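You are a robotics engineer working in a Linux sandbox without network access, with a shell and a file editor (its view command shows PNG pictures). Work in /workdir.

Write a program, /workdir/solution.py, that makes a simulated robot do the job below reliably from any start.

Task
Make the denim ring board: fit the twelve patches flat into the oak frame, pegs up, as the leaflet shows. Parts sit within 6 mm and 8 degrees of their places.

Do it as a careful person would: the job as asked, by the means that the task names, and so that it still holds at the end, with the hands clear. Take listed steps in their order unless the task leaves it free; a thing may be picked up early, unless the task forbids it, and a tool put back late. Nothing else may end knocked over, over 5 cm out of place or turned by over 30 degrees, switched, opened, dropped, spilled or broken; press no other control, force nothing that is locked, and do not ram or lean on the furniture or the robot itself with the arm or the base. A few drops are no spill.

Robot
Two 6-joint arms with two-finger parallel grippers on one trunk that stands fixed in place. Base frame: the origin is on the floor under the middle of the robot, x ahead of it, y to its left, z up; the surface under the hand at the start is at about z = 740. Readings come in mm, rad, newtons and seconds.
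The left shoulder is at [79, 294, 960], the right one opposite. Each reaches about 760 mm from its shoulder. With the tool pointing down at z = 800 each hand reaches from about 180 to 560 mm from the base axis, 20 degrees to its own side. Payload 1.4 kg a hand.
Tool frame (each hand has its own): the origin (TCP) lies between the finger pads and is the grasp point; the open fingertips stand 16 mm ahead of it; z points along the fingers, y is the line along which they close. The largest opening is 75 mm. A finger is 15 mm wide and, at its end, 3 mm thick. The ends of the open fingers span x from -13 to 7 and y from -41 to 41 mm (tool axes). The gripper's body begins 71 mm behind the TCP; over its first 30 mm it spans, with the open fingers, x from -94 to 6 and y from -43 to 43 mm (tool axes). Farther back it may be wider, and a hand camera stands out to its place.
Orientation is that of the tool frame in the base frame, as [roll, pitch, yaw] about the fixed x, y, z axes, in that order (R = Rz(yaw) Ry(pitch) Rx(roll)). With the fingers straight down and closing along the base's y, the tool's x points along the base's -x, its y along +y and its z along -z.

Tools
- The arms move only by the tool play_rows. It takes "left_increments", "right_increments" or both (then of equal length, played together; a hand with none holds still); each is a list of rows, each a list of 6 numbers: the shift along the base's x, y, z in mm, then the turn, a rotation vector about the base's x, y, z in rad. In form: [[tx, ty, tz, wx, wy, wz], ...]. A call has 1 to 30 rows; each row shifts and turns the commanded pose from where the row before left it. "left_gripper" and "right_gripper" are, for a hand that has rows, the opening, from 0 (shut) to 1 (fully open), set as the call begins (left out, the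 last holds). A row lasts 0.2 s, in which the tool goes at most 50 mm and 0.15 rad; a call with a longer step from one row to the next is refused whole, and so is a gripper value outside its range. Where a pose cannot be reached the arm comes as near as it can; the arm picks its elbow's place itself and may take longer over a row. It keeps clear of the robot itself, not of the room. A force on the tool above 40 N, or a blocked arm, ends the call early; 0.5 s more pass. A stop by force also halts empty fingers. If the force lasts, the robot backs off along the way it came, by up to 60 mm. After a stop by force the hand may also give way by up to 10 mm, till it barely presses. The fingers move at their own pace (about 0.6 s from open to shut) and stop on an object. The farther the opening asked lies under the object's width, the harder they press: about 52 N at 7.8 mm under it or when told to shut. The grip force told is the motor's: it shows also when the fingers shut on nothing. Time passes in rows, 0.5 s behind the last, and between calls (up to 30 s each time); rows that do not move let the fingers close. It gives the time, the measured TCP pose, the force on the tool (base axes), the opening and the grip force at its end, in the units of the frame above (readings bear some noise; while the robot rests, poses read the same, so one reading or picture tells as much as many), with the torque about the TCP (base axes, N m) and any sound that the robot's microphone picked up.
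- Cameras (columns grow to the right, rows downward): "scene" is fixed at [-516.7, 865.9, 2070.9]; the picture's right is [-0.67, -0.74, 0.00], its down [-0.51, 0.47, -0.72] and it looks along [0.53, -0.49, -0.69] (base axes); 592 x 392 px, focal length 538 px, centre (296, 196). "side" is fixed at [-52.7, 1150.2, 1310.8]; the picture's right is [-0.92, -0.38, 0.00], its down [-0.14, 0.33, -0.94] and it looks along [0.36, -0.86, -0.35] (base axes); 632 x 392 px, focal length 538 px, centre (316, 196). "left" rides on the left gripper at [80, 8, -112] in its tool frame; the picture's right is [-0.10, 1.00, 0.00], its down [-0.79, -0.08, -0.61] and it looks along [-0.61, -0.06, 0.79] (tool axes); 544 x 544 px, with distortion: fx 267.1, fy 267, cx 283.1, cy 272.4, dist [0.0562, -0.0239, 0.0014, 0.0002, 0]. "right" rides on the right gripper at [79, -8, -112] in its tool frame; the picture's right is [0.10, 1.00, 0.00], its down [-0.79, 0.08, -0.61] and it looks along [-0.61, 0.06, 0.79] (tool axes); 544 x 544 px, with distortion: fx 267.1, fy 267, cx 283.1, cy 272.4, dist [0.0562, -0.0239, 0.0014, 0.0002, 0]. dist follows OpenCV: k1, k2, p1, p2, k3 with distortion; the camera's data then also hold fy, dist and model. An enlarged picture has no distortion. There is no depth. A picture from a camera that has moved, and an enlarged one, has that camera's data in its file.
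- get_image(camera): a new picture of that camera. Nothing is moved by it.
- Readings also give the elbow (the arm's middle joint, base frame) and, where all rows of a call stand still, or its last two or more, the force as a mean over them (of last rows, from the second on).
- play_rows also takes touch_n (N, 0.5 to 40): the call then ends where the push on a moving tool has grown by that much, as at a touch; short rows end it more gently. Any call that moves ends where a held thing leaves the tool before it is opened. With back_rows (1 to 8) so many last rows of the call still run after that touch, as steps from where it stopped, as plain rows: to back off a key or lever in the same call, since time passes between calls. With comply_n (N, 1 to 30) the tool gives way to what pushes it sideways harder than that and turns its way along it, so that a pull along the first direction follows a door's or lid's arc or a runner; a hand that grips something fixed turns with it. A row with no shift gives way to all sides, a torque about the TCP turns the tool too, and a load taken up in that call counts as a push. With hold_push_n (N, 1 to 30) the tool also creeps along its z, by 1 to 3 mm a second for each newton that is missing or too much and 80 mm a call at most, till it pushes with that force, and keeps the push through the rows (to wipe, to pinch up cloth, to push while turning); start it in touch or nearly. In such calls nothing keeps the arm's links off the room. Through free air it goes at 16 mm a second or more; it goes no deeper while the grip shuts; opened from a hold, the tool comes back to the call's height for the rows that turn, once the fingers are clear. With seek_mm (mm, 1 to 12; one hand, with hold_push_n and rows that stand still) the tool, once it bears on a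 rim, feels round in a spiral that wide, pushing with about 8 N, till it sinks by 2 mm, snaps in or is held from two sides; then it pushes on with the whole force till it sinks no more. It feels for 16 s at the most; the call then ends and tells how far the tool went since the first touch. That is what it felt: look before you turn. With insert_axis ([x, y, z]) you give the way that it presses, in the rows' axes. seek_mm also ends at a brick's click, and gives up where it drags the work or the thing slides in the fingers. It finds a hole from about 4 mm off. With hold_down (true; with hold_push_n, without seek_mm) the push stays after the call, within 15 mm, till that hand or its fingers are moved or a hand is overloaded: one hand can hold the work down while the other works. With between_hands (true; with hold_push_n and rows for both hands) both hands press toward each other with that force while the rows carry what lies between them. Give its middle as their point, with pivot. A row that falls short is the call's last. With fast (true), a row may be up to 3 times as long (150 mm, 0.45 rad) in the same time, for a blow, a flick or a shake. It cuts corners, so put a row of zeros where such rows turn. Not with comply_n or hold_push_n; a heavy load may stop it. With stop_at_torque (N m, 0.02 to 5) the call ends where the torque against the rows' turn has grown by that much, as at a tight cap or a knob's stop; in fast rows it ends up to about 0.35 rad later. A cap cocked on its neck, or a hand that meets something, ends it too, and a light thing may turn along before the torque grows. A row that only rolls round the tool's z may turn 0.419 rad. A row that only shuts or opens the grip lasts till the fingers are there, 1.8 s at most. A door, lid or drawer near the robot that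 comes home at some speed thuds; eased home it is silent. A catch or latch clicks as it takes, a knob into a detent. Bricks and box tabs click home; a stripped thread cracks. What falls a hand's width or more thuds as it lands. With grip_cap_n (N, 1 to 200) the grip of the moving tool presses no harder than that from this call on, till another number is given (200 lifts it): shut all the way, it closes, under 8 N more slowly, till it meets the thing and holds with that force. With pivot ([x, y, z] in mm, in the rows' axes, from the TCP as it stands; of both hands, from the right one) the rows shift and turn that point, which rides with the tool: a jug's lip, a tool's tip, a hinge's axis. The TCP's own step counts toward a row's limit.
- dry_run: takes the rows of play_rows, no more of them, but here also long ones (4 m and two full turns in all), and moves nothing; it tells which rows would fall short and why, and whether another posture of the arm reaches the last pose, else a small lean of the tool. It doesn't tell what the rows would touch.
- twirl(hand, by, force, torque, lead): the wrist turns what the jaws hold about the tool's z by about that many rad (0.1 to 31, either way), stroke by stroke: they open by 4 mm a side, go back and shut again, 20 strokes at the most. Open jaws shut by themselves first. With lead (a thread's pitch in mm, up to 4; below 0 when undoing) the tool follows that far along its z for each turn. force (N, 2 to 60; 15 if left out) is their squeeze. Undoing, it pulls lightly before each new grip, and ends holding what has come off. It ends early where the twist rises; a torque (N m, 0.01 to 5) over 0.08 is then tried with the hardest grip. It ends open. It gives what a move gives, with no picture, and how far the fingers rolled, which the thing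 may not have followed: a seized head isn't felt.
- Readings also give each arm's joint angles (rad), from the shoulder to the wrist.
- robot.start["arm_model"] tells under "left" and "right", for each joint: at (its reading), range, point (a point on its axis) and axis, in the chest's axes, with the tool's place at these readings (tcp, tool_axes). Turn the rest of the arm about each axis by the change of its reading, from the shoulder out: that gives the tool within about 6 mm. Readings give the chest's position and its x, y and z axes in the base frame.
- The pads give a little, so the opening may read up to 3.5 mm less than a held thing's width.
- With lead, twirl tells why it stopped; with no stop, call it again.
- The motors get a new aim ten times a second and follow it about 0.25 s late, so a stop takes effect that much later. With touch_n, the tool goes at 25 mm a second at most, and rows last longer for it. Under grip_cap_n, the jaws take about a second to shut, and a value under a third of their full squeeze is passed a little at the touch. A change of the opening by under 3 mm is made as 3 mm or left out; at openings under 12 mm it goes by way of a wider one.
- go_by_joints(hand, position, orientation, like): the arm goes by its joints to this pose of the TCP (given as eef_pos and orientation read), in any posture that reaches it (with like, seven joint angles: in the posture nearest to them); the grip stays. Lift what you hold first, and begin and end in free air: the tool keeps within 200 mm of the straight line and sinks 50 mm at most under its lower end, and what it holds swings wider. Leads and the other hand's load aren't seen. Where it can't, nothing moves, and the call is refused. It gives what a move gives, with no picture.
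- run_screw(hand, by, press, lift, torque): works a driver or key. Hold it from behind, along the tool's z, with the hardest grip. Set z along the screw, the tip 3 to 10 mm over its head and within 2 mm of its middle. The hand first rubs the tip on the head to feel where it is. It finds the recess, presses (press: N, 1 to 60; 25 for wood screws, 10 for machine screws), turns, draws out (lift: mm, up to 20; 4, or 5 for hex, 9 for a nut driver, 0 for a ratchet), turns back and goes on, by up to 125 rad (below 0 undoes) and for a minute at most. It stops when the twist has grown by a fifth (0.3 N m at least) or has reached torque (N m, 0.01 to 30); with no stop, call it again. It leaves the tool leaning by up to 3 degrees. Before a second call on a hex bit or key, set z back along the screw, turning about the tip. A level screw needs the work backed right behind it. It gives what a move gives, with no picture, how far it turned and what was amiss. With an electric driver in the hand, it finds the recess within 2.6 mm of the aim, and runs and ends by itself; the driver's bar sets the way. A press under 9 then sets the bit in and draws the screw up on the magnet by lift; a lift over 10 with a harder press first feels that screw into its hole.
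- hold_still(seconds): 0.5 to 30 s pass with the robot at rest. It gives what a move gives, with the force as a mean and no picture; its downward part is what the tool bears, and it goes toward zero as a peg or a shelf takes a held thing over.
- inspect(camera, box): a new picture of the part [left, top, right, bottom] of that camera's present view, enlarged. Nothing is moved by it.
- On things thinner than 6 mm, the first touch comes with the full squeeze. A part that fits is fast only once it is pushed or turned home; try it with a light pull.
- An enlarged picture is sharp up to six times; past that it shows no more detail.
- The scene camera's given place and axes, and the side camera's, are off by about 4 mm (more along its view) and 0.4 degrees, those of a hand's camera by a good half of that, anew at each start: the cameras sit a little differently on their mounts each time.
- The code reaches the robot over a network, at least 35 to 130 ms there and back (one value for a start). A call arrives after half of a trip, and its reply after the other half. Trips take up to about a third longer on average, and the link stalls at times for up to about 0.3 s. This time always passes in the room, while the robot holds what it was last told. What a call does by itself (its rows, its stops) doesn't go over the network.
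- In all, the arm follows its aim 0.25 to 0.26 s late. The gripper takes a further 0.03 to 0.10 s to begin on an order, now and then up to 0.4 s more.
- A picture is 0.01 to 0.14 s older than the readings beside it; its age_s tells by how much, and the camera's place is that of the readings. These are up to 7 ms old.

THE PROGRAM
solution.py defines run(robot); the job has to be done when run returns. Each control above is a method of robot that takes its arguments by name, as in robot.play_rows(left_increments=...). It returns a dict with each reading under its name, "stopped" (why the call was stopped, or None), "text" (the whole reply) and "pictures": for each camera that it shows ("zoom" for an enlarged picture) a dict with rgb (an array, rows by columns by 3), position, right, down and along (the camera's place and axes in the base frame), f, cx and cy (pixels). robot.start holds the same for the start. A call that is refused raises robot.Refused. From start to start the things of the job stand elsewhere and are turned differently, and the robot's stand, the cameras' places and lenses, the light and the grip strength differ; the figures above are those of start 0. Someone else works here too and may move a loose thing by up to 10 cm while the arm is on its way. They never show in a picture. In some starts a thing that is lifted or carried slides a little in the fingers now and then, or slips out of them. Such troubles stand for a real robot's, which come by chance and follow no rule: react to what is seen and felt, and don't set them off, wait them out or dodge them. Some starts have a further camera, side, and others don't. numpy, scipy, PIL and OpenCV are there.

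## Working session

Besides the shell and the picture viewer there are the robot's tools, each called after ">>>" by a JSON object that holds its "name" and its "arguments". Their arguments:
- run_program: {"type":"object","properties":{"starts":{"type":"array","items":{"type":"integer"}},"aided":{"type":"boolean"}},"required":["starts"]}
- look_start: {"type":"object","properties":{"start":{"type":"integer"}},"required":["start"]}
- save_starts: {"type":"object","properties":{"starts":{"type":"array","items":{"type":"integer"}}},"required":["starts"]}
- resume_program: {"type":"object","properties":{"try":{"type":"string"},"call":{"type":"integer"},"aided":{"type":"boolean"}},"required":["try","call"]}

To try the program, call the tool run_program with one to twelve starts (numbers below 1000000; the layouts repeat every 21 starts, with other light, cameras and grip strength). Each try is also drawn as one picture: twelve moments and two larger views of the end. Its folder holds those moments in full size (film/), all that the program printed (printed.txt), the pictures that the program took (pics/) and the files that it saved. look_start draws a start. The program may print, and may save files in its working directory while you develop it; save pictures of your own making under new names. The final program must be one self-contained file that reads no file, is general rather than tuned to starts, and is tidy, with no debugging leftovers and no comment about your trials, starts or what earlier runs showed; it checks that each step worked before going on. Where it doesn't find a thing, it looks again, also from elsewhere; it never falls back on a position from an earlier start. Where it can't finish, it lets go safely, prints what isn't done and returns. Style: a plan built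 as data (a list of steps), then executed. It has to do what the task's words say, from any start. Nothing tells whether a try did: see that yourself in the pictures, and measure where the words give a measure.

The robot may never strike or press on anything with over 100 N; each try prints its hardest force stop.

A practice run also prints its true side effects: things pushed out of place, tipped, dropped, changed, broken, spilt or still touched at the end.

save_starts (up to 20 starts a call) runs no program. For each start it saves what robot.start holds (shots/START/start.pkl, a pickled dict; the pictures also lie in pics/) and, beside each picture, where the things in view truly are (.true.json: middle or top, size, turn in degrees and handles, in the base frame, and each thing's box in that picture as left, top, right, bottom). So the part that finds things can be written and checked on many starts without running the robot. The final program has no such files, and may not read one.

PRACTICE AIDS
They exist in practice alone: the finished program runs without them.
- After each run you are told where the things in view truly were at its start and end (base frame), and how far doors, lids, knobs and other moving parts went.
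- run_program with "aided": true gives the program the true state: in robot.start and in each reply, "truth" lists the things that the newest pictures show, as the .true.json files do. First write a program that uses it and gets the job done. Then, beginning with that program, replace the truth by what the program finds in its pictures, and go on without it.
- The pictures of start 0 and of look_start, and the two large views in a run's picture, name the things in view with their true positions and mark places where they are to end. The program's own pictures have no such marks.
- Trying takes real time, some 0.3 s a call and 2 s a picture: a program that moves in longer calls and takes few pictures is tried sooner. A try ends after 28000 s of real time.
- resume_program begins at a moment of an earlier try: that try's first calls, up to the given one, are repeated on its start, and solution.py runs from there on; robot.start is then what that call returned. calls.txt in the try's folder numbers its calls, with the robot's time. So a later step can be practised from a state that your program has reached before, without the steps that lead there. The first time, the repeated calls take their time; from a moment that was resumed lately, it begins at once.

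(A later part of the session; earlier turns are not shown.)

```bash
cd /workdir/dev; cat src/10_head.py src/20_kin.py
```

```text
"""Make the denim ring board: fit twelve pegged patches into the oak frame, row by row.

The hand cameras find the frame and the patches by fitting their outlines; the same fits
calibrate each arm.  A patch is taken by its peg, set down beside its place and slid home.
Lengths are in mm, angles in rad, poses are 4 x 4 matrices in the base frame.
"""
import itertools
from collections import namedtuple

import cv2
import numpy as np
from scipy.ndimage import gaussian_filter1d, maximum_filter1d
from scipy.optimize import linear_sum_assignment
from scipy.spatial.transform import Rotation

DEG = np.pi / 180
HANDS = {"left": 1, "right": -1}
UP = np.array([0.0, 0.0, 1.0])
ANGLES = np.arange(72) * 5 * DEG
FAN = np.c_[np.cos(ANGLES), np.sin(ANGLES)]
MAX_OPENING = 75.0
TABLE = 740.0

# The board as the leaflet draws it from above: x to the right, y away from the maker,
# z up from the table.  Rows are listed in the leaflet's order, each from right to left.
FRAME_OUT = (132.0, 104.0)
FRAME_IN = (117.2, 89.0)
RIM, FLOOR = 18.0, 9.0
THICK, PEG_GRIPPED, PEG_TOP, PEG_RADIUS = 9.0, 28.0, 37.0, 7.0
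SEAM, STITCH = 1.36, 4.35
LEAFLET = [
    [("grey", [(76.7, 25.0), (117.2, 21.75), (117.2, 88.5), (58.6, 88.5)]),
     ("cream", [(-4.1, 31.45), (76.7, 25.0), (58.6, 88.5), (12.05, 88.5)]),
     ("dark", [(-48.6, 35.0), (-4.1, 31.45), (12.05, 88.5), (-64.65, 88.5)]),
     ("pale", [(-117.2, 40.5), (-48.6, 35.0), (-64.65, 88.5), (-117.2, 88.5)])],
    [("pale", [(38.55, -30.8), (117.2, -23.7), (117.2, 21.75), (56.65, 26.6)]),
     ("dark", [(-8.0, -35.0), (38.55, -30.8), (56.65, 26.6), (-24.1, 33.05)]),
     ("cream", [(-78.6, -41.4), (-8.0, -35.0), (-24.1, 33.05), (-62.6, 36.15)]),
     ("grey", [(-117.2, -44.9), (-78.6, -41.4), (-62.6, 36.15), (-117.2, 40.5)])],
    [("cream", [(74.7, -88.5), (117.2, -88.5), (117.2, -23.7), (58.7, -29.0)]),
     ("grey", [(1.9, -88.5), (74.7, -88.5), (58.7, -29.0), (16.1, -32.85)]),
     ("pale", [(-46.75, -88.5), (1.9, -88.5), (16.1, -32.85), (-62.8, -40.0)]),
     ("dark", [(-117.2, -88.5), (-46.75, -88.5), (-62.8, -40.0), (-117.2, -44.9)])],
]
# Each row is built from both ends.  Its last patch is a wedge that slides in from the maker's side.
COLUMN_ORDER = [(0, 3, 2, 1), (0, 3, 1, 2), (0, 3, 2, 1)]
# The last row has little room: its patches go in tipped by this much, the far edge first.
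TIPPED = 8 * DEG


# ---------------------------------------------------------------- geometry

def turn(vector):
    return cv2.Rodrigues(np.array(vector, float))[0]


def turn_vector(R):
    return Rotation.from_matrix(R).as_rotvec()


def pose(position=(0, 0, 0), R=None):
    T = np.eye(4)
    T[:3, 3] = position
    if R is not None:
        T[:3, :3] = R
    return T


def flat_pose(x, y, z, yaw=0.0):
    return pose((x, y, z), turn((0, 0, yaw)))


def twist(six):
    """The pose for a small shift and turn; untwist is its inverse."""
    return pose(six[:3], turn(six[3:]))


def untwist(T):
    return np.r_[T[:3, 3], turn_vector(T[:3, :3])]


def inverse(T):
    return pose(-T[:3, :3].T @ T[:3, 3], T[:3, :3].T)


def apply(T, points):
    return np.asarray(points, float) @ T[:3, :3].T + T[:3, 3]


def shifted(T, by):
    return pose(T[:3, 3] + by, T[:3, :3])


def twist_map(T):
    """Carries a twist given in the axes of T's source over to those of its target."""
    R, A = T[:3, :3], np.zeros((6, 6))
    A[:3, :3] = A[3:, 3:] = R
    A[:3, 3:] = np.cross(T[:3, 3], R.T).T
    return A


def yaw_of(T):
    return np.arctan2(T[1, 0] - T[0, 1], T[0, 0] + T[1, 1])


def unturned(T):
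    """The pose with its lean but without its yaw."""
    return T @ flat_pose(0, 0, 0, -yaw_of(T))


def lean_of(T):
    return np.arccos(np.clip(T[2, 2], -1, 1))


def wrap(angle):
    return (angle + np.pi) % (2 * np.pi) - np.pi


def dot(a, b):
    return (a * b).sum(-1)


def unit(v):
    return v / np.maximum(np.linalg.norm(v, axis=-1, keepdims=True), 1e-9)


def at_height(points, z):
    return np.c_[points, np.full(len(points), float(z))]


def prism(polygon, low, high):
    return np.r_[at_height(polygon, low), at_height(polygon, high)]


def rectangle(half):
    return np.array([(-1, -1), (1, -1), (1, 1), (-1, 1)]) * np.array(half, float)


def outward(polygon):
    """Outward normals of the sides of an anticlockwise polygon."""
    along = unit(np.roll(polygon, -1, 0) - polygon)
    return np.c_[along[:, 1], -along[:, 0]]


def grown(polygon, by):
    n = outward(polygon)
    before = np.roll(n, 1, 0)
    return polygon + by * (n + before) / (1 + (n * before).sum(1))[:, None]


def centroid(polygon):
    m = cv2.moments(np.float32(polygon))
    return np.array([m["m10"], m["m01"]]) / m["m00"]


class Patch:
    """One patch.  Its own origin lies under its peg, its axes are those of the board."""

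    def __init__(self, row, column, colour, cell):
        cell = np.array(cell)
        self.row, self.column, self.colour = row, column, colour
        self.name = f"{colour} patch {column + 1} of row {row + 1}"
        last = row == len(LEAFLET) - 1
        # It is pushed toward its end of the row, and toward the rows beyond or else the near rim.
        self.push = np.array([np.sign(COLUMN_ORDER[row][-1] - column), -1 if last else 1])
        self.tip = turn((-TIPPED * last, 0, 0))
        self.home = centroid(cell)
        self.outline = grown(cell, -SEAM / 2) - self.home
        self.pose = None
        self.fitted = False
        self.bad_grasps = []

    def corners(self, T, z=0.0):
        return apply(T, at_height(self.outline, z))


def leaflet_patches():
    return [Patch(row, column, *LEAFLET[row][column]) for row, order in enumerate(COLUMN_ORDER) for column in order]


# ---------------------------------------------------------------- the arms' build

SHOULDER_OUT, UPPER_ARM, FOREARM, WRIST, ELBOW_BEND = 20.0, 264.0, 252.3, 73.9, 0.24
TCP_FROM_WRIST = np.array([44.0, 0.0, 166.3])
TURNING = [0, 1, 3, 4, 5, 6]
LINK_KG = (1.5, 1.0, 0.85, 0.8)

Sighting = namedtuple("Sighting", "hand tool read")


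def tool_turn(heading, tilt):
    """Fingers down, closing level; the camera trails the heading and the tips lean along it."""
    return turn((0, 0, heading)) @ turn((0, -tilt, 0)) @ np.diag([-1.0, 1.0, -1.0])


class Linkage:
    """Nominal kinematics of one arm."""

    def __init__(self, hand, start):
        model = start["arm_model"][hand]
        self.side = HANDS[hand]
        self.base = np.array(start["chest position"]) + [*model["point"][0][:2], 0]
        self.low, self.high = np.array(model["range"])[TURNING].T

    def chain(self, q):
        """The joints' points and axes, and the tool's pose, at joint angles q."""
        s = self.side
        plane = turn((0, 0, -s * q[0]))
        pitches = (q[1], q[1] + q[2] - ELBOW_BEND, q[1] + q[2] + q[3])
        links = [plane @ [np.sin(a), 0, np.cos(a)] * length
                 for a, length in zip(pitches, (UPPER_ARM, FOREARM, WRIST))]
        points = self.base + np.cumsum([np.zeros(3), SHOULDER_OUT * plane[:, 0], *links, np.zeros(3)], 0)
        wrist = plane @ turn((0, pitches[2], 0))
        R = wrist @ turn((-s * (q[4] - np.pi / 2), 0, 0)) @ turn((0, 0, -s * q[5]))
        axes = np.array([-s * UP, *[plane[:, 1]] * 3, -s * wrist[:, 0], -s * R[:, 2]])
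        return points, axes, pose(points[5] + R @ TCP_FROM_WRIST, R)

    def solve(self, T):
        """Joint angles for one or many tool poses, and by how much the arm could stretch farther."""
        R, z = T[..., :3, :3], T[..., :3, 2]
        w = T[..., :3, 3] - R @ TCP_FROM_WRIST - self.base
        swing = np.arctan2(w[..., 1], w[..., 0])
        out = np.stack([np.cos(swing), np.sin(swing), 0 * swing], -1)
        pitch = np.arctan2(dot(z, out), z[..., 2]) % (2 * np.pi)
        r, h = dot(w, out) - SHOULDER_OUT - WRIST * np.sin(pitch), w[..., 2] - WRIST * np.cos(pitch)
        span = np.hypot(r, h)
        bend = np.arccos(np.clip((span ** 2 - UPPER_ARM ** 2 - FOREARM ** 2) / (2 * UPPER_ARM * FOREARM), -1, 1))
        lift = np.arctan2(r, h) - np.arctan2(FOREARM * np.sin(bend), UPPER_ARM + FOREARM * np.cos(bend))
        x = np.cos(pitch)[..., None] * out - np.sin(pitch)[..., None] * UP
        sideways = np.arcsin(np.clip(z[..., 1] * out[..., 0] - z[..., 0] * out[..., 1], -1, 1))
        roll = np.arctan2(dot(R[..., 0], np.cross(z, x)), dot(R[..., 0], x))
        q = [-self.side * swing, lift, bend + ELBOW_BEND, pitch - lift - bend - ELBOW_BEND,
             np.pi / 2 + self.side * sideways, -self.side * roll]
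        return np.stack(q, -1), UPPER_ARM + FOREARM - span

    def gravity(self, points, axes, T):
        """Rough torque of the links' weight on each joint, in N m."""
        centres = ((points[1] + points[2]) / 2, (points[2] + points[3]) / 2, points[4], apply(T, (-40, 0, -100)))
        torque = np.zeros(6)
        for last, centre, kg in zip((1, 2, 3, 5), centres, LINK_KG):
            moment = np.cross(centre - points[:last + 1], -9.81e-3 * kg * UP)
            torque[:last + 1] += (moment * axes[:last + 1]).sum(1)
        return torque


class Calibration:
    """What the readings get wrong, estimated from all sightings of the frame.

    Its state: the frame's x, y, the table's z and the frame's yaw; then for each arm six
    joint offsets, the sag of four joints under their load, the camera's seat and the arm's.
    """

    ARM_SPREAD = np.r_[np.array([0.5, 0.7, 0.6, 3.5, 2.5, 3, 0.03, 0.08, 0.4, 0.6]) * DEG,
                       [0.5] * 3, [0.3 * DEG] * 3, 13, 7, 6, 0.4 * DEG, 0.9 * DEG, 0.2 * DEG]
    PLAY = np.array([0.22, 0.16, 0.2, 0.25, 0.22, 0.22]) * DEG
    NOISE = np.diag([0.3] * 3 + [0.05 * DEG] * 3) ** 2

    def __init__(self, linkages):
        self.linkages, self.sightings = linkages, []
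        self.guess = np.r_[0, 0, TABLE, 0, np.zeros(44)]
        self.spread = np.r_[60, 60, 1, 8 * DEG, self.ARM_SPREAD, self.ARM_SPREAD]
        self.state, self.cov = self.guess.copy(), np.diag(self.spread ** 2)

    def begin(self, frame):
        self.guess[:4] = self.state[:4] = *frame[:3, 3], yaw_of(frame)

    def shift_camera(self, hand, shift):
        self.guess[self.part(hand)][10:13] = self.state[self.part(hand)][10:13] = shift

    def fix_frame(self):
        """From here on the frame is the datum, and sightings only correct the arms."""
        self.guess[:4], self.spread[:4] = self.state[:4], (0.01, 0.01, 0.01, 1e-4)

    @property
    def frame(self):
        return flat_pose(*self.state[:4])

    @property
    def table(self):
        return self.state[2]

    @staticmethod
    def part(hand):
        return slice(4, 26) if hand == "left" else slice(26, 48)

    def seat(self, hand):
        base = pose(self.linkages[hand].base)
        return base @ twist(self.state[self.part(hand)][16:]) @ inverse(base)

    def bent(self, hand, q):
        """The joints' points and axes, the tool's pose and the joints' loads at readings q."""
        linkage, own = self.linkages[hand], self.state[self.part(hand)]
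        load = linkage.gravity(*linkage.chain(q))[1:5]
        return *linkage.chain(q + own[:6] + np.r_[0, own[6:10] * load, 0]), load

    def real(self, hand, read):
        """Where the tool really is when it reads so."""
        q, _ = self.linkages[hand].solve(read)
        return self.seat(hand) @ self.bent(hand, q)[2] @ inverse(self.linkages[hand].chain(q)[2]) @ read

    def to_read(self, hand, real):
        """What the tool reads when it really is there."""
        read = real
        for _ in range(4):
            read = real @ inverse(self.real(hand, read)) @ read
        return read

    def room(self, hand, real):
        """Stretch left (mm) and the least distance to a joint's stop (rad) at one or many tool poses."""
        linkage = self.linkages[hand]
        q, slack = linkage.solve(inverse(self.seat(hand)) @ real)
        q = q - self.state[self.part(hand)][:6]
        return slack, np.minimum(q - linkage.low, linkage.high - q)[..., [0, 1, 3, 4, 5]].min(-1)

    def mount(self, view):
        """The camera's pose in the tool's axes."""
        return twist(self.state[self.part(view.hand)][10:16]) @ inverse(view.tool) @ view.read

    def camera(self, view):
        return self.real(view.hand, view.tool) @ self.mount(view)

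    def sensitivity(self, view, on_frame):
        """How a thing's pose in the camera moves with the state, and with the joints' play."""
        linkage = self.linkages[view.hand]
        points, axes, _, load = self.bent(view.hand, linkage.solve(view.tool)[0])
        back = inverse(self.camera(view))
        joints = -twist_map(back @ self.seat(view.hand)) @ np.c_[np.cross(points, axes), axes].T
        J = np.zeros((6, len(self.state)))
        J[:, self.part(view.hand)] = np.c_[joints, joints[:, 1:5] * load, -twist_map(inverse(self.mount(view))),
                                           -twist_map(back @ pose(linkage.base))]
        J[:, :4] = twist_map(back @ pose(self.state[:3]))[:, [0, 1, 2, 5]] * [on_frame, on_frame, 1, on_frame]
        return J, (joints * self.PLAY ** 2) @ joints.T

    def doubt(self, view, on_frame):
        """Covariance of a thing's pose in the camera, if its pose on the table or frame is known."""
        J, play = self.sensitivity(view, on_frame)
        return J @ self.cov @ J.T + play + self.NOISE

    def learn(self, view, seen, cov):
        """Take in the frame's pose as seen in a view.  Sightings that disagree count less."""
        self.sightings.append((Sighting(view.hand, view.tool, view.read), seen, cov))
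        for _ in range(3 if len(self.sightings) < 14 else 1):
            normal = np.diag(self.spread ** -2.0)
            pull = normal @ (self.guess - self.state)
            for index, (past, seen, cov) in enumerate(self.sightings):
                J, play = self.sensitivity(past, True)
                miss = untwist(seen @ inverse(self.frame) @ self.camera(past))
                weight = np.linalg.inv(cov + play + self.NOISE)
                if index < len(self.sightings) - 1:
                    weight /= 1 + miss @ weight @ miss / 30
                normal += J.T @ weight @ J
                pull += J.T @ weight @ miss
            self.cov = np.linalg.inv(normal)
            self.state = self.state + self.cov @ pull
```

```bash
cd /workdir/dev; cat src/30_vision.py src/32_find.py
```

```text
# ---------------------------------------------------------------- seeing

FINGER = [(4, -1, 17), (4, 4, 17), (-9, -1, 17), (-9, 4, 17), (7, -1, 0), (7, 8, 0),
          (0, -1, -64), (0, 29, -64), (-65, -1, -64), (-65, 29, -64)]
SPACING = 2.0
TABLE_COLOUR = (0.24, 0.7)
FINGERTIP = (5.1, 2.0, 14.6)
PALM = list(itertools.product((-94, 0), (-52, 52), (-64, -95)))

Edges = namedtuple("Edges", "points along side stitched")
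Fit = namedtuple("Fit", "pose cov share count")


def camera_pose(picture):
    axes = np.array([picture["right"], picture["down"], picture["along"]]).T
    return pose(picture["position"], Rotation.from_matrix(axes).as_matrix())


def hue_and_tint(colours):
    """How red rather than yellow these colours are, and how warm."""
    r, g, b = np.moveaxis(colours + 4, -1, 0)
    return (r - g) / np.maximum(r - b, 1), np.log(r / b)


class View:
    """A hand camera's picture, with the readings that go with it."""

    def __init__(self, picture, hand, tool, opening, zoom=1.0, table_colour=None):
        self.hand, self.tool, self.opening, self.zoom = hand, tool, opening, zoom
        self.rgb = picture["rgb"].astype(np.float32)
        self.lens = np.array([[picture["f"], 0, picture["cx"] - 0.5],
                              [0, picture.get("fy", picture["f"]), picture["cy"] - 0.5], [0, 0, 1]])
        self.dist = np.array(picture.get("dist", np.zeros(5)), float)
        self.read = camera_pose(picture)
        self.blind = np.zeros(self.rgb.shape[:2], np.uint8)
        to_camera = inverse(self.read) @ tool
        for side in (1, -1):
            self.hide(self.blind, apply(to_camera, (np.array(FINGER) + [0, opening / 2, 0]) * [1, side, 1]), 5)
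        self.hide(self.blind, apply(to_camera, PALM), 5)
        hue, tint = hue_and_tint(cv2.blur(self.rgb, (3, 3))[::3, ::3])
        (self.table_hue, self.table_tint), scope = (TABLE_COLOUR, 2.5) if table_colour is None else (table_colour, 1)
        yellow = (self.blind[::3, ::3] == 0) & (np.hypot((hue - self.table_hue) / 0.06, (tint - self.table_tint) / 0.18) < scope)
        if yellow.sum() > 800:
            self.table_hue, self.table_tint = np.median([hue[yellow], tint[yellow]], 1)

    def oak(self, colours):
        """From 0 to 1, how much these colours look like oak."""
        hue, tint = hue_and_tint(colours)
        return np.clip((hue - self.table_hue - 0.04) / 0.1, 0, 1) * np.clip((tint - self.table_tint + 0.42) / 0.17, 0, 1)

    def pixels(self, points):
        x, y = (points[..., k] / np.maximum(points[..., 2], 1.0) for k in (0, 1))
        k1, k2, p1, p2, k3 = self.dist
        r = np.minimum(x * x + y * y, 2.2)
        bulge = 1 + r * (k1 + r * (k2 + r * k3))
        bent = np.stack([x * bulge + 2 * p1 * x * y + p2 * (r + 2 * x * x),
                         y * bulge + p1 * (r + 2 * y * y) + 2 * p2 * x * y], -1)
        return np.clip(bent * self.lens[[0, 1], [0, 1]] + self.lens[:2, 2], -5e3, 5e3)

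    def slopes(self, pixels):
        return cv2.undistortPoints(np.float64(pixels).reshape(-1, 1, 2), self.lens, self.dist)[:, 0]

    def on_plane(self, pixels, camera, z):
        """Where these pixels lie on the level plane at height z; far off for those that miss it."""
        rays = at_height(self.slopes(pixels), 1) @ camera[:3, :3].T
        return camera[:2, 3] + rays[:, :2] * ((z - camera[2, 3]) / np.minimum(rays[:, 2], -1e-3))[:, None]

    def hide(self, mask, points, margin):
        """Mark the picture of a convex body, given in the camera's axes, in a mask."""
        points = points[points[:, 2] > 10]
        if len(points) > 2:
            hull = cv2.convexHull(np.int32(np.round(self.pixels(points))))
            cv2.fillConvexPoly(mask, hull, 1)
            cv2.polylines(mask, [hull], True, 1, round((2 * margin - 1) * self.zoom))

    def clear(self, points, mask=None, border=5):
        """Which of these points, given in the camera's axes, can be seen."""
        mask = self.blind if mask is None else mask
        u, v = np.round(self.pixels(points)).astype(int).T
        h, w = mask.shape
        inside = (points[:, 2] > 25) & (u >= border) & (v >= border) & (u < w - border) & (v < h - border)
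        return inside & (mask[np.clip(v, 0, h - 1), np.clip(u, 0, w - 1)] == 0)

    def cut(self, pixels):
        """Which of these pixels lie at the picture's border or next to the gripper."""
        mask = np.pad(self.blind[1:-1, 1:-1], 1, constant_values=1)
        return cv2.dilate(mask, np.ones((5, 5), np.uint8))[pixels[:, 1], pixels[:, 0]] > 0

    def sample(self, pixels):
        grid = np.float32(pixels).reshape(len(pixels), -1, 2)
        colours = cv2.remap(self.rgb, grid, None, cv2.INTER_LINEAR, borderMode=cv2.BORDER_REPLICATE)
        return colours.reshape(*np.shape(pixels)[:-1], 3)


def outline_edges(polygons, z, stitched):
    """Samples along the sides of level polygons.  What they bound lies to their left."""
    sides = [ends for polygon in polygons for ends in zip(polygon, np.roll(polygon, -1, 0))]
    points, along, side = zip(*[(a + s * unit(b - a), unit(b - a), number) for number, (a, b) in enumerate(sides)
                                for s in np.arange(3.5, np.linalg.norm(b - a) - 3.5, SPACING)])
    return Edges(at_height(points, z), at_height(along, 0), np.eye(len(sides))[list(side)], stitched)


def stitch_edges(patch):
    return outline_edges([grown(patch.outline, -STITCH)], THICK, True)


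FRAME_EDGES = outline_edges([rectangle(FRAME_OUT), rectangle(FRAME_IN)[::-1]], RIM, False)
FRAME_BODY = prism(rectangle(FRAME_OUT), 0, RIM)
PEG_BODY = prism(PEG_RADIUS * FAN[::9], THICK, PEG_TOP)


def border_signal(strip, pitch, view):
    """High where the rim's oak gives way to something else, or to oak in the shade."""
    smooth = gaussian_filter1d(strip, 0.8 / pitch, axis=1, mode="nearest")
    face, beyond = (np.roll(smooth, side * round(1.5 / pitch), 1) for side in (1, -1))
    slope = gaussian_filter1d(strip, 0.8 / pitch, axis=1, order=1, mode="nearest") / pitch
    slope = np.linalg.norm(slope * (1.3, 1.3, 1) - 0.5 * slope.mean(2, keepdims=True), axis=2)
    light, lighter = np.linalg.norm(face + beyond, axis=2) / 2 + 40, beyond[..., 0] > face[..., 0]
    return slope, slope / light * view.oak(face) * (1 - view.oak(beyond) * lighter)


def stitch_signal(strip, pitch, view):
    """High where a thin orange line runs with like cloth on both sides."""
    warmth = (strip[..., 0] - strip[..., 2]) / (strip[..., 0] + strip[..., 2] + 40)
    line = gaussian_filter1d(warmth, 0.3 / pitch, axis=1, mode="nearest")
    left, right = (np.roll(line, side * round(1.4 / pitch), 1) for side in (1, -1))
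    ridge = line - (left + right) / 2
    cloth = hue_and_tint(np.roll(strip, round(1.4 / pitch), 1))[1] < view.table_tint - 0.17
    return ridge, ridge * cloth * np.exp(-((left - right) / 0.06) ** 2)


class Probes:
    """Search lines across the edges of a thing at pose T in the camera, `span` to either side.

    Distances along them are in pixels of the plain picture, also in an enlarged one.
    """

    def __init__(self, view, edges, T, span, mask):
        seen = view.clear(apply(T, edges.points), mask)
        self.view, self.points, self.side = view, edges.points[seen], edges.side[seen]
        if len(self.points) < 16:
            return
        self.centre = view.pixels(apply(T, self.points))
        along = view.pixels(apply(T, self.points + SPACING * edges.along[seen])) - self.centre
        self.weight = np.minimum(np.linalg.norm(along, axis=1) / (4 * np.sqrt(view.zoom)), 1)
        along = unit(along)
        self.across = np.c_[-along[:, 1], along[:, 0]]
        self.pitch, length, signal = (0.25, 3, stitch_signal) if edges.stitched else (0.5, 2, border_signal)
        self.steps = np.arange(-span - 3, span + 3.1, self.pitch)
        beside = view.zoom * along[:, None] * np.arange(-length, length + 0.1, 2 * self.pitch)[:, None]
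        lines = self.centre[:, None] + view.zoom * self.across[:, None] * self.steps[:, None]
        self.signal, self.worth = signal(view.sample(lines[:, :, None] + beside[:, None]).mean(2), self.pitch, view)
        self.worth[:, abs(self.steps) > span + 0.6] = 0

    def offsets(self, T):
        """Where on its line each sample lies if the thing is at T."""
        return dot(self.view.pixels(apply(T, self.points)) - self.centre, self.across) / self.view.zoom

    def jacobian(self, T):
        pull = np.stack([self.offsets(shifted(T, 0.01 * e)) - self.offsets(T) for e in np.eye(3)], 1) / 0.01
        return np.c_[pull, np.cross(apply(T, self.points), pull)]

    def peaks(self):
        """On each line, where the worthiest peak is, and its worth."""
        before, here, after = self.signal[:, :-2], self.signal[:, 1:-1], self.signal[:, 2:]
        worth = self.worth[:, 1:-1] * ((here >= before) & (here > after))
        best = np.arange(len(here)), (worth * np.exp(-2 * (self.steps[1:-1] / self.steps[-1]) ** 2)).argmax(1)
        nearer = 0.5 * (before - after)[best] / np.minimum((before - 2 * here + after)[best], -1e-9)
        return self.steps[1:-1][best[1]] + self.pitch * np.clip(nearer, -1, 1), worth[best]

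    def vote(self, T, prior, dice):
        """The pose within the prior that most lines agree on, found by ever narrower sampling."""
        merit = np.clip(self.worth / 0.04, 0, 1) * self.weight[:, None]
        root = np.linalg.cholesky(prior)
        J, lines = self.jacobian(T) @ root / self.pitch, np.arange(len(merit))
        guesses = 1.3 * dice.normal(size=(3000, 6))
        for blur in (4, 2.5, 1.5, 1, 0.6):
            wide = gaussian_filter1d(maximum_filter1d(merit, 1 + 2 * round(blur / self.pitch / 2)), blur / self.pitch / 2)
            columns = np.clip(np.round(guesses @ J.T).astype(int) + len(self.steps) // 2, 0, len(self.steps) - 1)
            best = guesses[np.argsort(0.15 * dot(guesses, guesses) - wide[lines, columns].sum(1))[:60]]
            pairs = best[dice.integers(60, size=(3, 1200))]
            guesses = np.r_[best, pairs[0] + 0.35 * (pairs[1] - pairs[2]) + 0.02 * blur * dice.normal(size=(1200, 6))]
        return twist(root @ best[0]) @ T


def refine(view, edges, begin, expected, prior, mask=None, spans=(3, 2, 1.5)):
    """The pose in the camera at which the edges meet the picture, given a Gaussian prior on it.

    Each side as a whole may show a little off its true place.
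    """
    T, stiffness, sharpness = begin, np.linalg.inv(prior), 0.4 if edges.stitched else 0.8
    for span in spans:
        probes = Probes(view, edges, T, span, mask)
        if len(probes.points) < 16:
            return Fit(expected, prior, 0.0, 0.0)
        found, worth = probes.peaks()
        for scale in (span, span / 2, span / 4):
            miss, J = probes.offsets(T) - found, probes.jacobian(T)
            weight = probes.weight * np.clip(worth / 0.03, 0, 1) / (1 + (miss / max(scale, 0.75 * sharpness)) ** 2) ** 2
            weight /= (sharpness / 2) ** 2
            shared = probes.side.T * weight
            weighed = J.T * weight - (shared @ J).T / (shared.sum(1) + (0.35 * sharpness) ** -2) @ shared
            normal = weighed @ J + stiffness
            T = twist(-np.linalg.solve(normal, weighed @ miss + stiffness @ untwist(T @ inverse(expected)))) @ T
    count = probes.weight[(abs(probes.offsets(T) - found) < sharpness) & (worth > 0.01)].sum()
    return Fit(T, np.linalg.inv(normal), count / probes.weight.sum(), count)


def best_fit(view, edges, expected, prior, mask, span=22, tries=4):
    """Search the whole prior for the edges, anew from the best pose so far until they fit well."""
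    dice, best = np.random.default_rng(0), refine(view, edges, expected, expected, prior, mask)
    for attempt in range(tries):
        begin = best.pose if attempt % 2 else expected
        probes = Probes(view, edges, begin, span, mask)
        if best.share > 0.95 or len(probes.points) < 16:
            break
        fit = refine(view, edges, probes.vote(begin, prior, dice), expected, prior, mask)
        best = max(best, fit, key=lambda fit: fit.share * fit.count)
    return best


def materials(view):
    """Masks of the cloth, the oak and the bare table in a picture, told apart by hue."""
    hue, tint = hue_and_tint(cv2.GaussianBlur(view.rgb, (0, 0), 0.8))
    seen, warm, red = view.blind == 0, tint > view.table_tint - 0.29, hue > view.table_hue + 0.11
    return seen & ~warm, seen & warm & red, seen & warm & ~red


def blobs(mask, least):
    """Outlines of the regions of a mask that cover at least so many pixels."""
    mask = cv2.morphologyEx(np.uint8(mask), cv2.MORPH_OPEN, np.ones((3, 3), np.uint8))
    outlines = cv2.findContours(mask, cv2.RETR_EXTERNAL, cv2.CHAIN_APPROX_NONE)[0]
    return [outline[:, 0] for outline in outlines if cv2.contourArea(outline) >= least]


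def camera_shift(views):
    """How far a camera sits from its given place, in the tool's axes, by where the fingertips show.

    The views have one opening.  The fingers are what stays dark in all of them.
    """
    view, steps = views[0], np.arange(-16, 20, 0.25)
    mount = inverse(view.tool) @ view.read
    normal, pull = np.eye(3) / 100, np.zeros(3)
    for side in (1, -1):
        tip = (np.array(FINGERTIP) + (0, view.opening / 2, 0)) * (1, side, 1)
        window = view.pixels(apply(inverse(mount), tip)) + np.stack(np.meshgrid(steps, steps), -1)
        light = np.max([other.sample(window).sum(2) for other in views], 0)
        labels = cv2.connectedComponents(np.uint8(light < np.mean(np.percentile(light, (5, 70)))))[1]
        finger = window[labels == labels[-1, light[-1].argmin()]]
        end = finger[finger[:, 1] < finger[:, 1].min() + 3].mean(0)
        ray = unit(mount[:3, :3] @ [*view.slopes(end)[0], 1])
        across = np.eye(3) - np.outer(ray, ray)
        normal += across
        pull += across @ (tip - mount[:3, 3])
    return np.linalg.solve(normal, pull)


def fit_silhouette(view, outline, body, expected, prior, begin):
    """The pose in the camera at which a convex body fills an outline."""
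    points = view.slopes(outline[~view.cut(outline)][::3])
    T, stiffness = begin, np.linalg.inv(prior)

    def outside(T):
        seen = apply(T, body)
        hull = cv2.convexHull(np.float32(seen[:, :2] / np.maximum(seen[:, 2:], 20)))[:, 0]
        return ((points[:, None] - hull) * outward(hull)).sum(2).max(1) * view.lens[0, 0]

    nudges = np.diag([0.1] * 3 + [0.0005] * 3)
    for scale in (30, 20, 12, 8, 5, 3, 2, 2):
        miss = outside(T)
        J = np.stack([(outside(twist(nudge) @ T) - miss) / nudge.max() for nudge in nudges], 1)
        weight = 1 / (scale ** 2 + miss ** 2)
        pull = J.T @ (weight * miss) + stiffness @ untwist(T @ inverse(expected))
        T = twist(-np.linalg.solve(J.T @ (J * weight[:, None]) + stiffness, pull)) @ T
    return T, np.mean(abs(outside(T)) < 2)


def frame_outlines(view, camera):
    """Oak regions of about the frame's size: each one's outline and the frame's rough pose."""
    for outline in blobs(materials(view)[1], 2500):
        points = np.float32(view.on_plane(outline, camera, TABLE + 0.75 * RIM))
        middle, size, angle = cv2.minAreaRect(points)
        yaw = angle * DEG + (np.pi / 2 if size[0] < size[1] else 0)
        fullness = cv2.contourArea(points) / (4 * FRAME_OUT[0] * FRAME_OUT[1])
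        if 0.6 < fullness < 1.6 and max(size) < 360 and view.cut(outline).mean() < 0.25 and middle[0] < 850:
            # The board's y points away from the robot.
            yield outline, flat_pose(*middle, TABLE, yaw % np.pi - np.pi)


def fit_frame(view, calibration, mask=None, search=False):
    """Fit the frame in a view and, if that works, learn from it.  Gives its pose in the camera."""
    camera, prior = calibration.camera(view), calibration.doubt(view, True)
    expected = inverse(camera) @ calibration.frame
    fits = [refine(view, FRAME_EDGES, expected, expected, prior, mask, (6, 4, 2, 2)) if search
            else best_fit(view, FRAME_EDGES, expected, 3 * prior, mask)]
    for outline, rough in frame_outlines(view, camera) if search else ():
        begin, _ = fit_silhouette(view, outline, FRAME_BODY, expected, prior, inverse(camera) @ rough)
        fits.append(refine(view, FRAME_EDGES, begin, expected, prior, mask))
    fit = max(fits, key=lambda fit: fit.share * fit.count)
    trace_log("frame", fit)
    if fit.share < (0.8 if search else 0.6) or fit.count < (80 if search else 40):
        return None
    prior = prior if search else 3 * prior
    calibration.learn(view, fit.pose, np.linalg.inv(np.linalg.inv(fit.cov) - 0.999 * np.linalg.inv(prior)))
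    return fit


# Each cloth's brightness and blueness beside the table's, as logarithms.
CLOTHS = {"cream": (0.18, 0.53), "grey": (-0.42, 0.71), "pale": (-0.03, 0.99), "dark": (-0.83, 1.2)}

Blob = namedtuple("Blob", "middle breadth colour grain")


def breadth(points):
    """How far a shape reaches in each direction of the fan, from its own middle; and that middle."""
    reach = (points @ FAN.T).max(0)
    middle = 2 * reach @ FAN / len(FAN)
    return reach - FAN @ middle, middle


def cloth_blobs(view, camera, calibration):
    """Patch-sized pieces of cloth that lie whole in a view, outside the frame."""
    cloth, _, table = materials(view)
    taken = np.zeros(cloth.shape, np.uint8)
    for corner in rectangle(FRAME_OUT):
        block = corner + rectangle((23, 23)) - 8 * np.sign(corner)
        view.hide(taken, apply(inverse(camera) @ calibration.frame, prism(block, 0, RIM)), 1)
    for outline in blobs(cloth & (taken == 0), 120):
        points = view.on_plane(outline, camera, calibration.table + THICK)
        reach, middle = breadth(points)
        height, distance = camera[2, 3] - calibration.table, np.linalg.norm(middle - camera[:2, 3])
        if not 24 < reach.mean() < 48 or view.cut(outline).mean() > 0.04 or height < 0.36 * distance:
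            continue
        inside = cv2.fillPoly(np.zeros_like(taken), [outline], 1)
        face = (cv2.erode(inside, np.ones((3, 3), np.uint8)) > 0) & cloth
        around = (cv2.dilate(inside, np.ones((25, 25), np.uint8)) > cv2.dilate(inside, np.ones((9, 9), np.uint8))) & table
        if face.sum() > 30 and around.sum() > 300:
            r, g, b = np.log((np.median(view.rgb[face], 0) + 4) / (np.median(view.rgb[around], 0) + 4))
            yield Blob(middle, reach, np.array([g, b - r]), (height ** 2 + distance ** 2) / height / view.lens[0, 0])


def resemblance(blob, patch, table):
    """How unlike a patch a blob is, and the patch's pose if it is that one."""
    reach, middle = breadth(patch.outline)
    miss = np.array([blob.breadth - np.roll(reach, k) for k in range(len(FAN))])
    shape = miss.var(1) + 0.3 * miss.mean(1) ** 2
    best = shape.argmin()
    colour = (((blob.colour - CLOTHS[patch.colour]) / (0.1, 0.1)) ** 2).sum()
    T = flat_pose(*blob.middle, table, ANGLES[best]) @ flat_pose(*-middle, 0)
    return shape[best] / (0.5 + (0.4 * blob.grain) ** 2) + colour, T


def spread_about(T, shift, rise, yaw, lean):
    """Covariance, in the camera's axes, of a patch at pose T that may lie off by so much."""
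    A = twist_map(T)
    return (A * np.array([shift, shift, rise, lean, lean, yaw]) ** 2) @ A.T


def fit_patch(view, patch, expected, prior, mask):
    """The patch's pose in the camera, by its stitch line, or None if that isn't there."""
    mask = mask.copy()
    view.hide(mask, apply(expected, PEG_BODY), 2)
    fit = best_fit(view, stitch_edges(patch), expected, prior, mask)
    trace_log("fit", patch, fit)
    return fit.pose if fit.share > 0.66 and fit.count > 22 else None


def thread_distances(view, patch):
    """For each pixel, how far it is to a thin orange line on cloth of about this patch's colour."""
    rgb = cv2.GaussianBlur(view.rgb, (0, 0), 0.35 * view.zoom)
    warmth = (rgb[..., 0] - rgb[..., 2]) / (rgb[..., 0] + rgb[..., 2] + 40)
    size = 2 * round(1.3 * view.zoom) + 1
    ridge = cv2.morphologyEx(warmth, cv2.MORPH_TOPHAT, np.ones((size, size), np.uint8))
    tint = cv2.medianBlur(cv2.erode(hue_and_tint(rgb)[1], np.ones((size, size), np.uint8)), 5)
    thread = (ridge > 0.02) & (abs(tint - view.table_tint + CLOTHS[patch.colour][1]) < 0.25) & (view.blind == 0)
    return cv2.distanceTransform(np.uint8(~thread), cv2.DIST_L2, 3) / view.zoom


def comb(view, camera, patch, table, taken):
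    """Poses, best first, at which a patch may lie anywhere in a view, also askew or on top of things.

    Random guesses are improved each by itself.  A guess is x, y, the rise of the lowest corner, the lean and the yaw.
    """
    distance, dice, line = thread_distances(view, patch), np.random.default_rng(0), stitch_edges(patch).points[::3]
    threads = view.on_plane(np.argwhere(distance == 0)[:, ::-1], camera, table + 2 * THICK) if distance.min() == 0 else []
    if len(threads) < 50:
        return []

    def poses(guesses):
        R = (Rotation.from_rotvec(guesses[:, 3:] * (1, 1, 0)) * Rotation.from_rotvec(guesses[:, 3:] * (0, 0, 1))).as_matrix()
        return R, np.c_[guesses[:, :2], table + abs(guesses[:, 2]) - (R[:, 2, :2] @ patch.outline.T).min(1)]

    def merit(guesses, blur):
        R, place = poses(guesses)
        pixels = view.pixels(apply(inverse(camera), line @ R.transpose(0, 2, 1) + place[:, None]))
        u, v = np.clip(pixels, 0, np.array(distance.shape[::-1]) - 1).astype(int).T
        free = (np.linalg.norm(guesses[:, None, :2] - taken, axis=2) > 15).all(1)
        return np.exp(-(distance[v, u] / blur) ** 2).mean(0) * free - 0.002 * abs(guesses[:, 2]) - 0.2 * (1 - R[:, 2, 2])

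    spread, count = np.array([20, 20, 10, 14 * DEG, 14 * DEG, 2 * np.pi]), 60000
    guesses = spread * dice.normal(size=(count, 6))
    guesses[:, :2] += threads[dice.integers(len(threads), size=count)]
    guesses = guesses[np.argsort(-merit(guesses, 4))[:300]]
    for blur in (4, 3, 3, 2, 2, 1.5, 1.5, 1):
        tries = guesses[:, None] + blur * np.array([0.7, 0.7, 1.5, 2 * DEG, 2 * DEG, DEG]) * dice.normal(size=(300, 40, 6))
        tries[:, 0] = guesses
        merits = merit(tries.reshape(-1, 6), blur).reshape(300, 40)
        guesses = tries[np.arange(300), merits.argmax(1)]
    order = np.argsort(-merits.max(1))
    return [pose(place, R) for R, place in zip(*poses(guesses[order[:4]]))]
```

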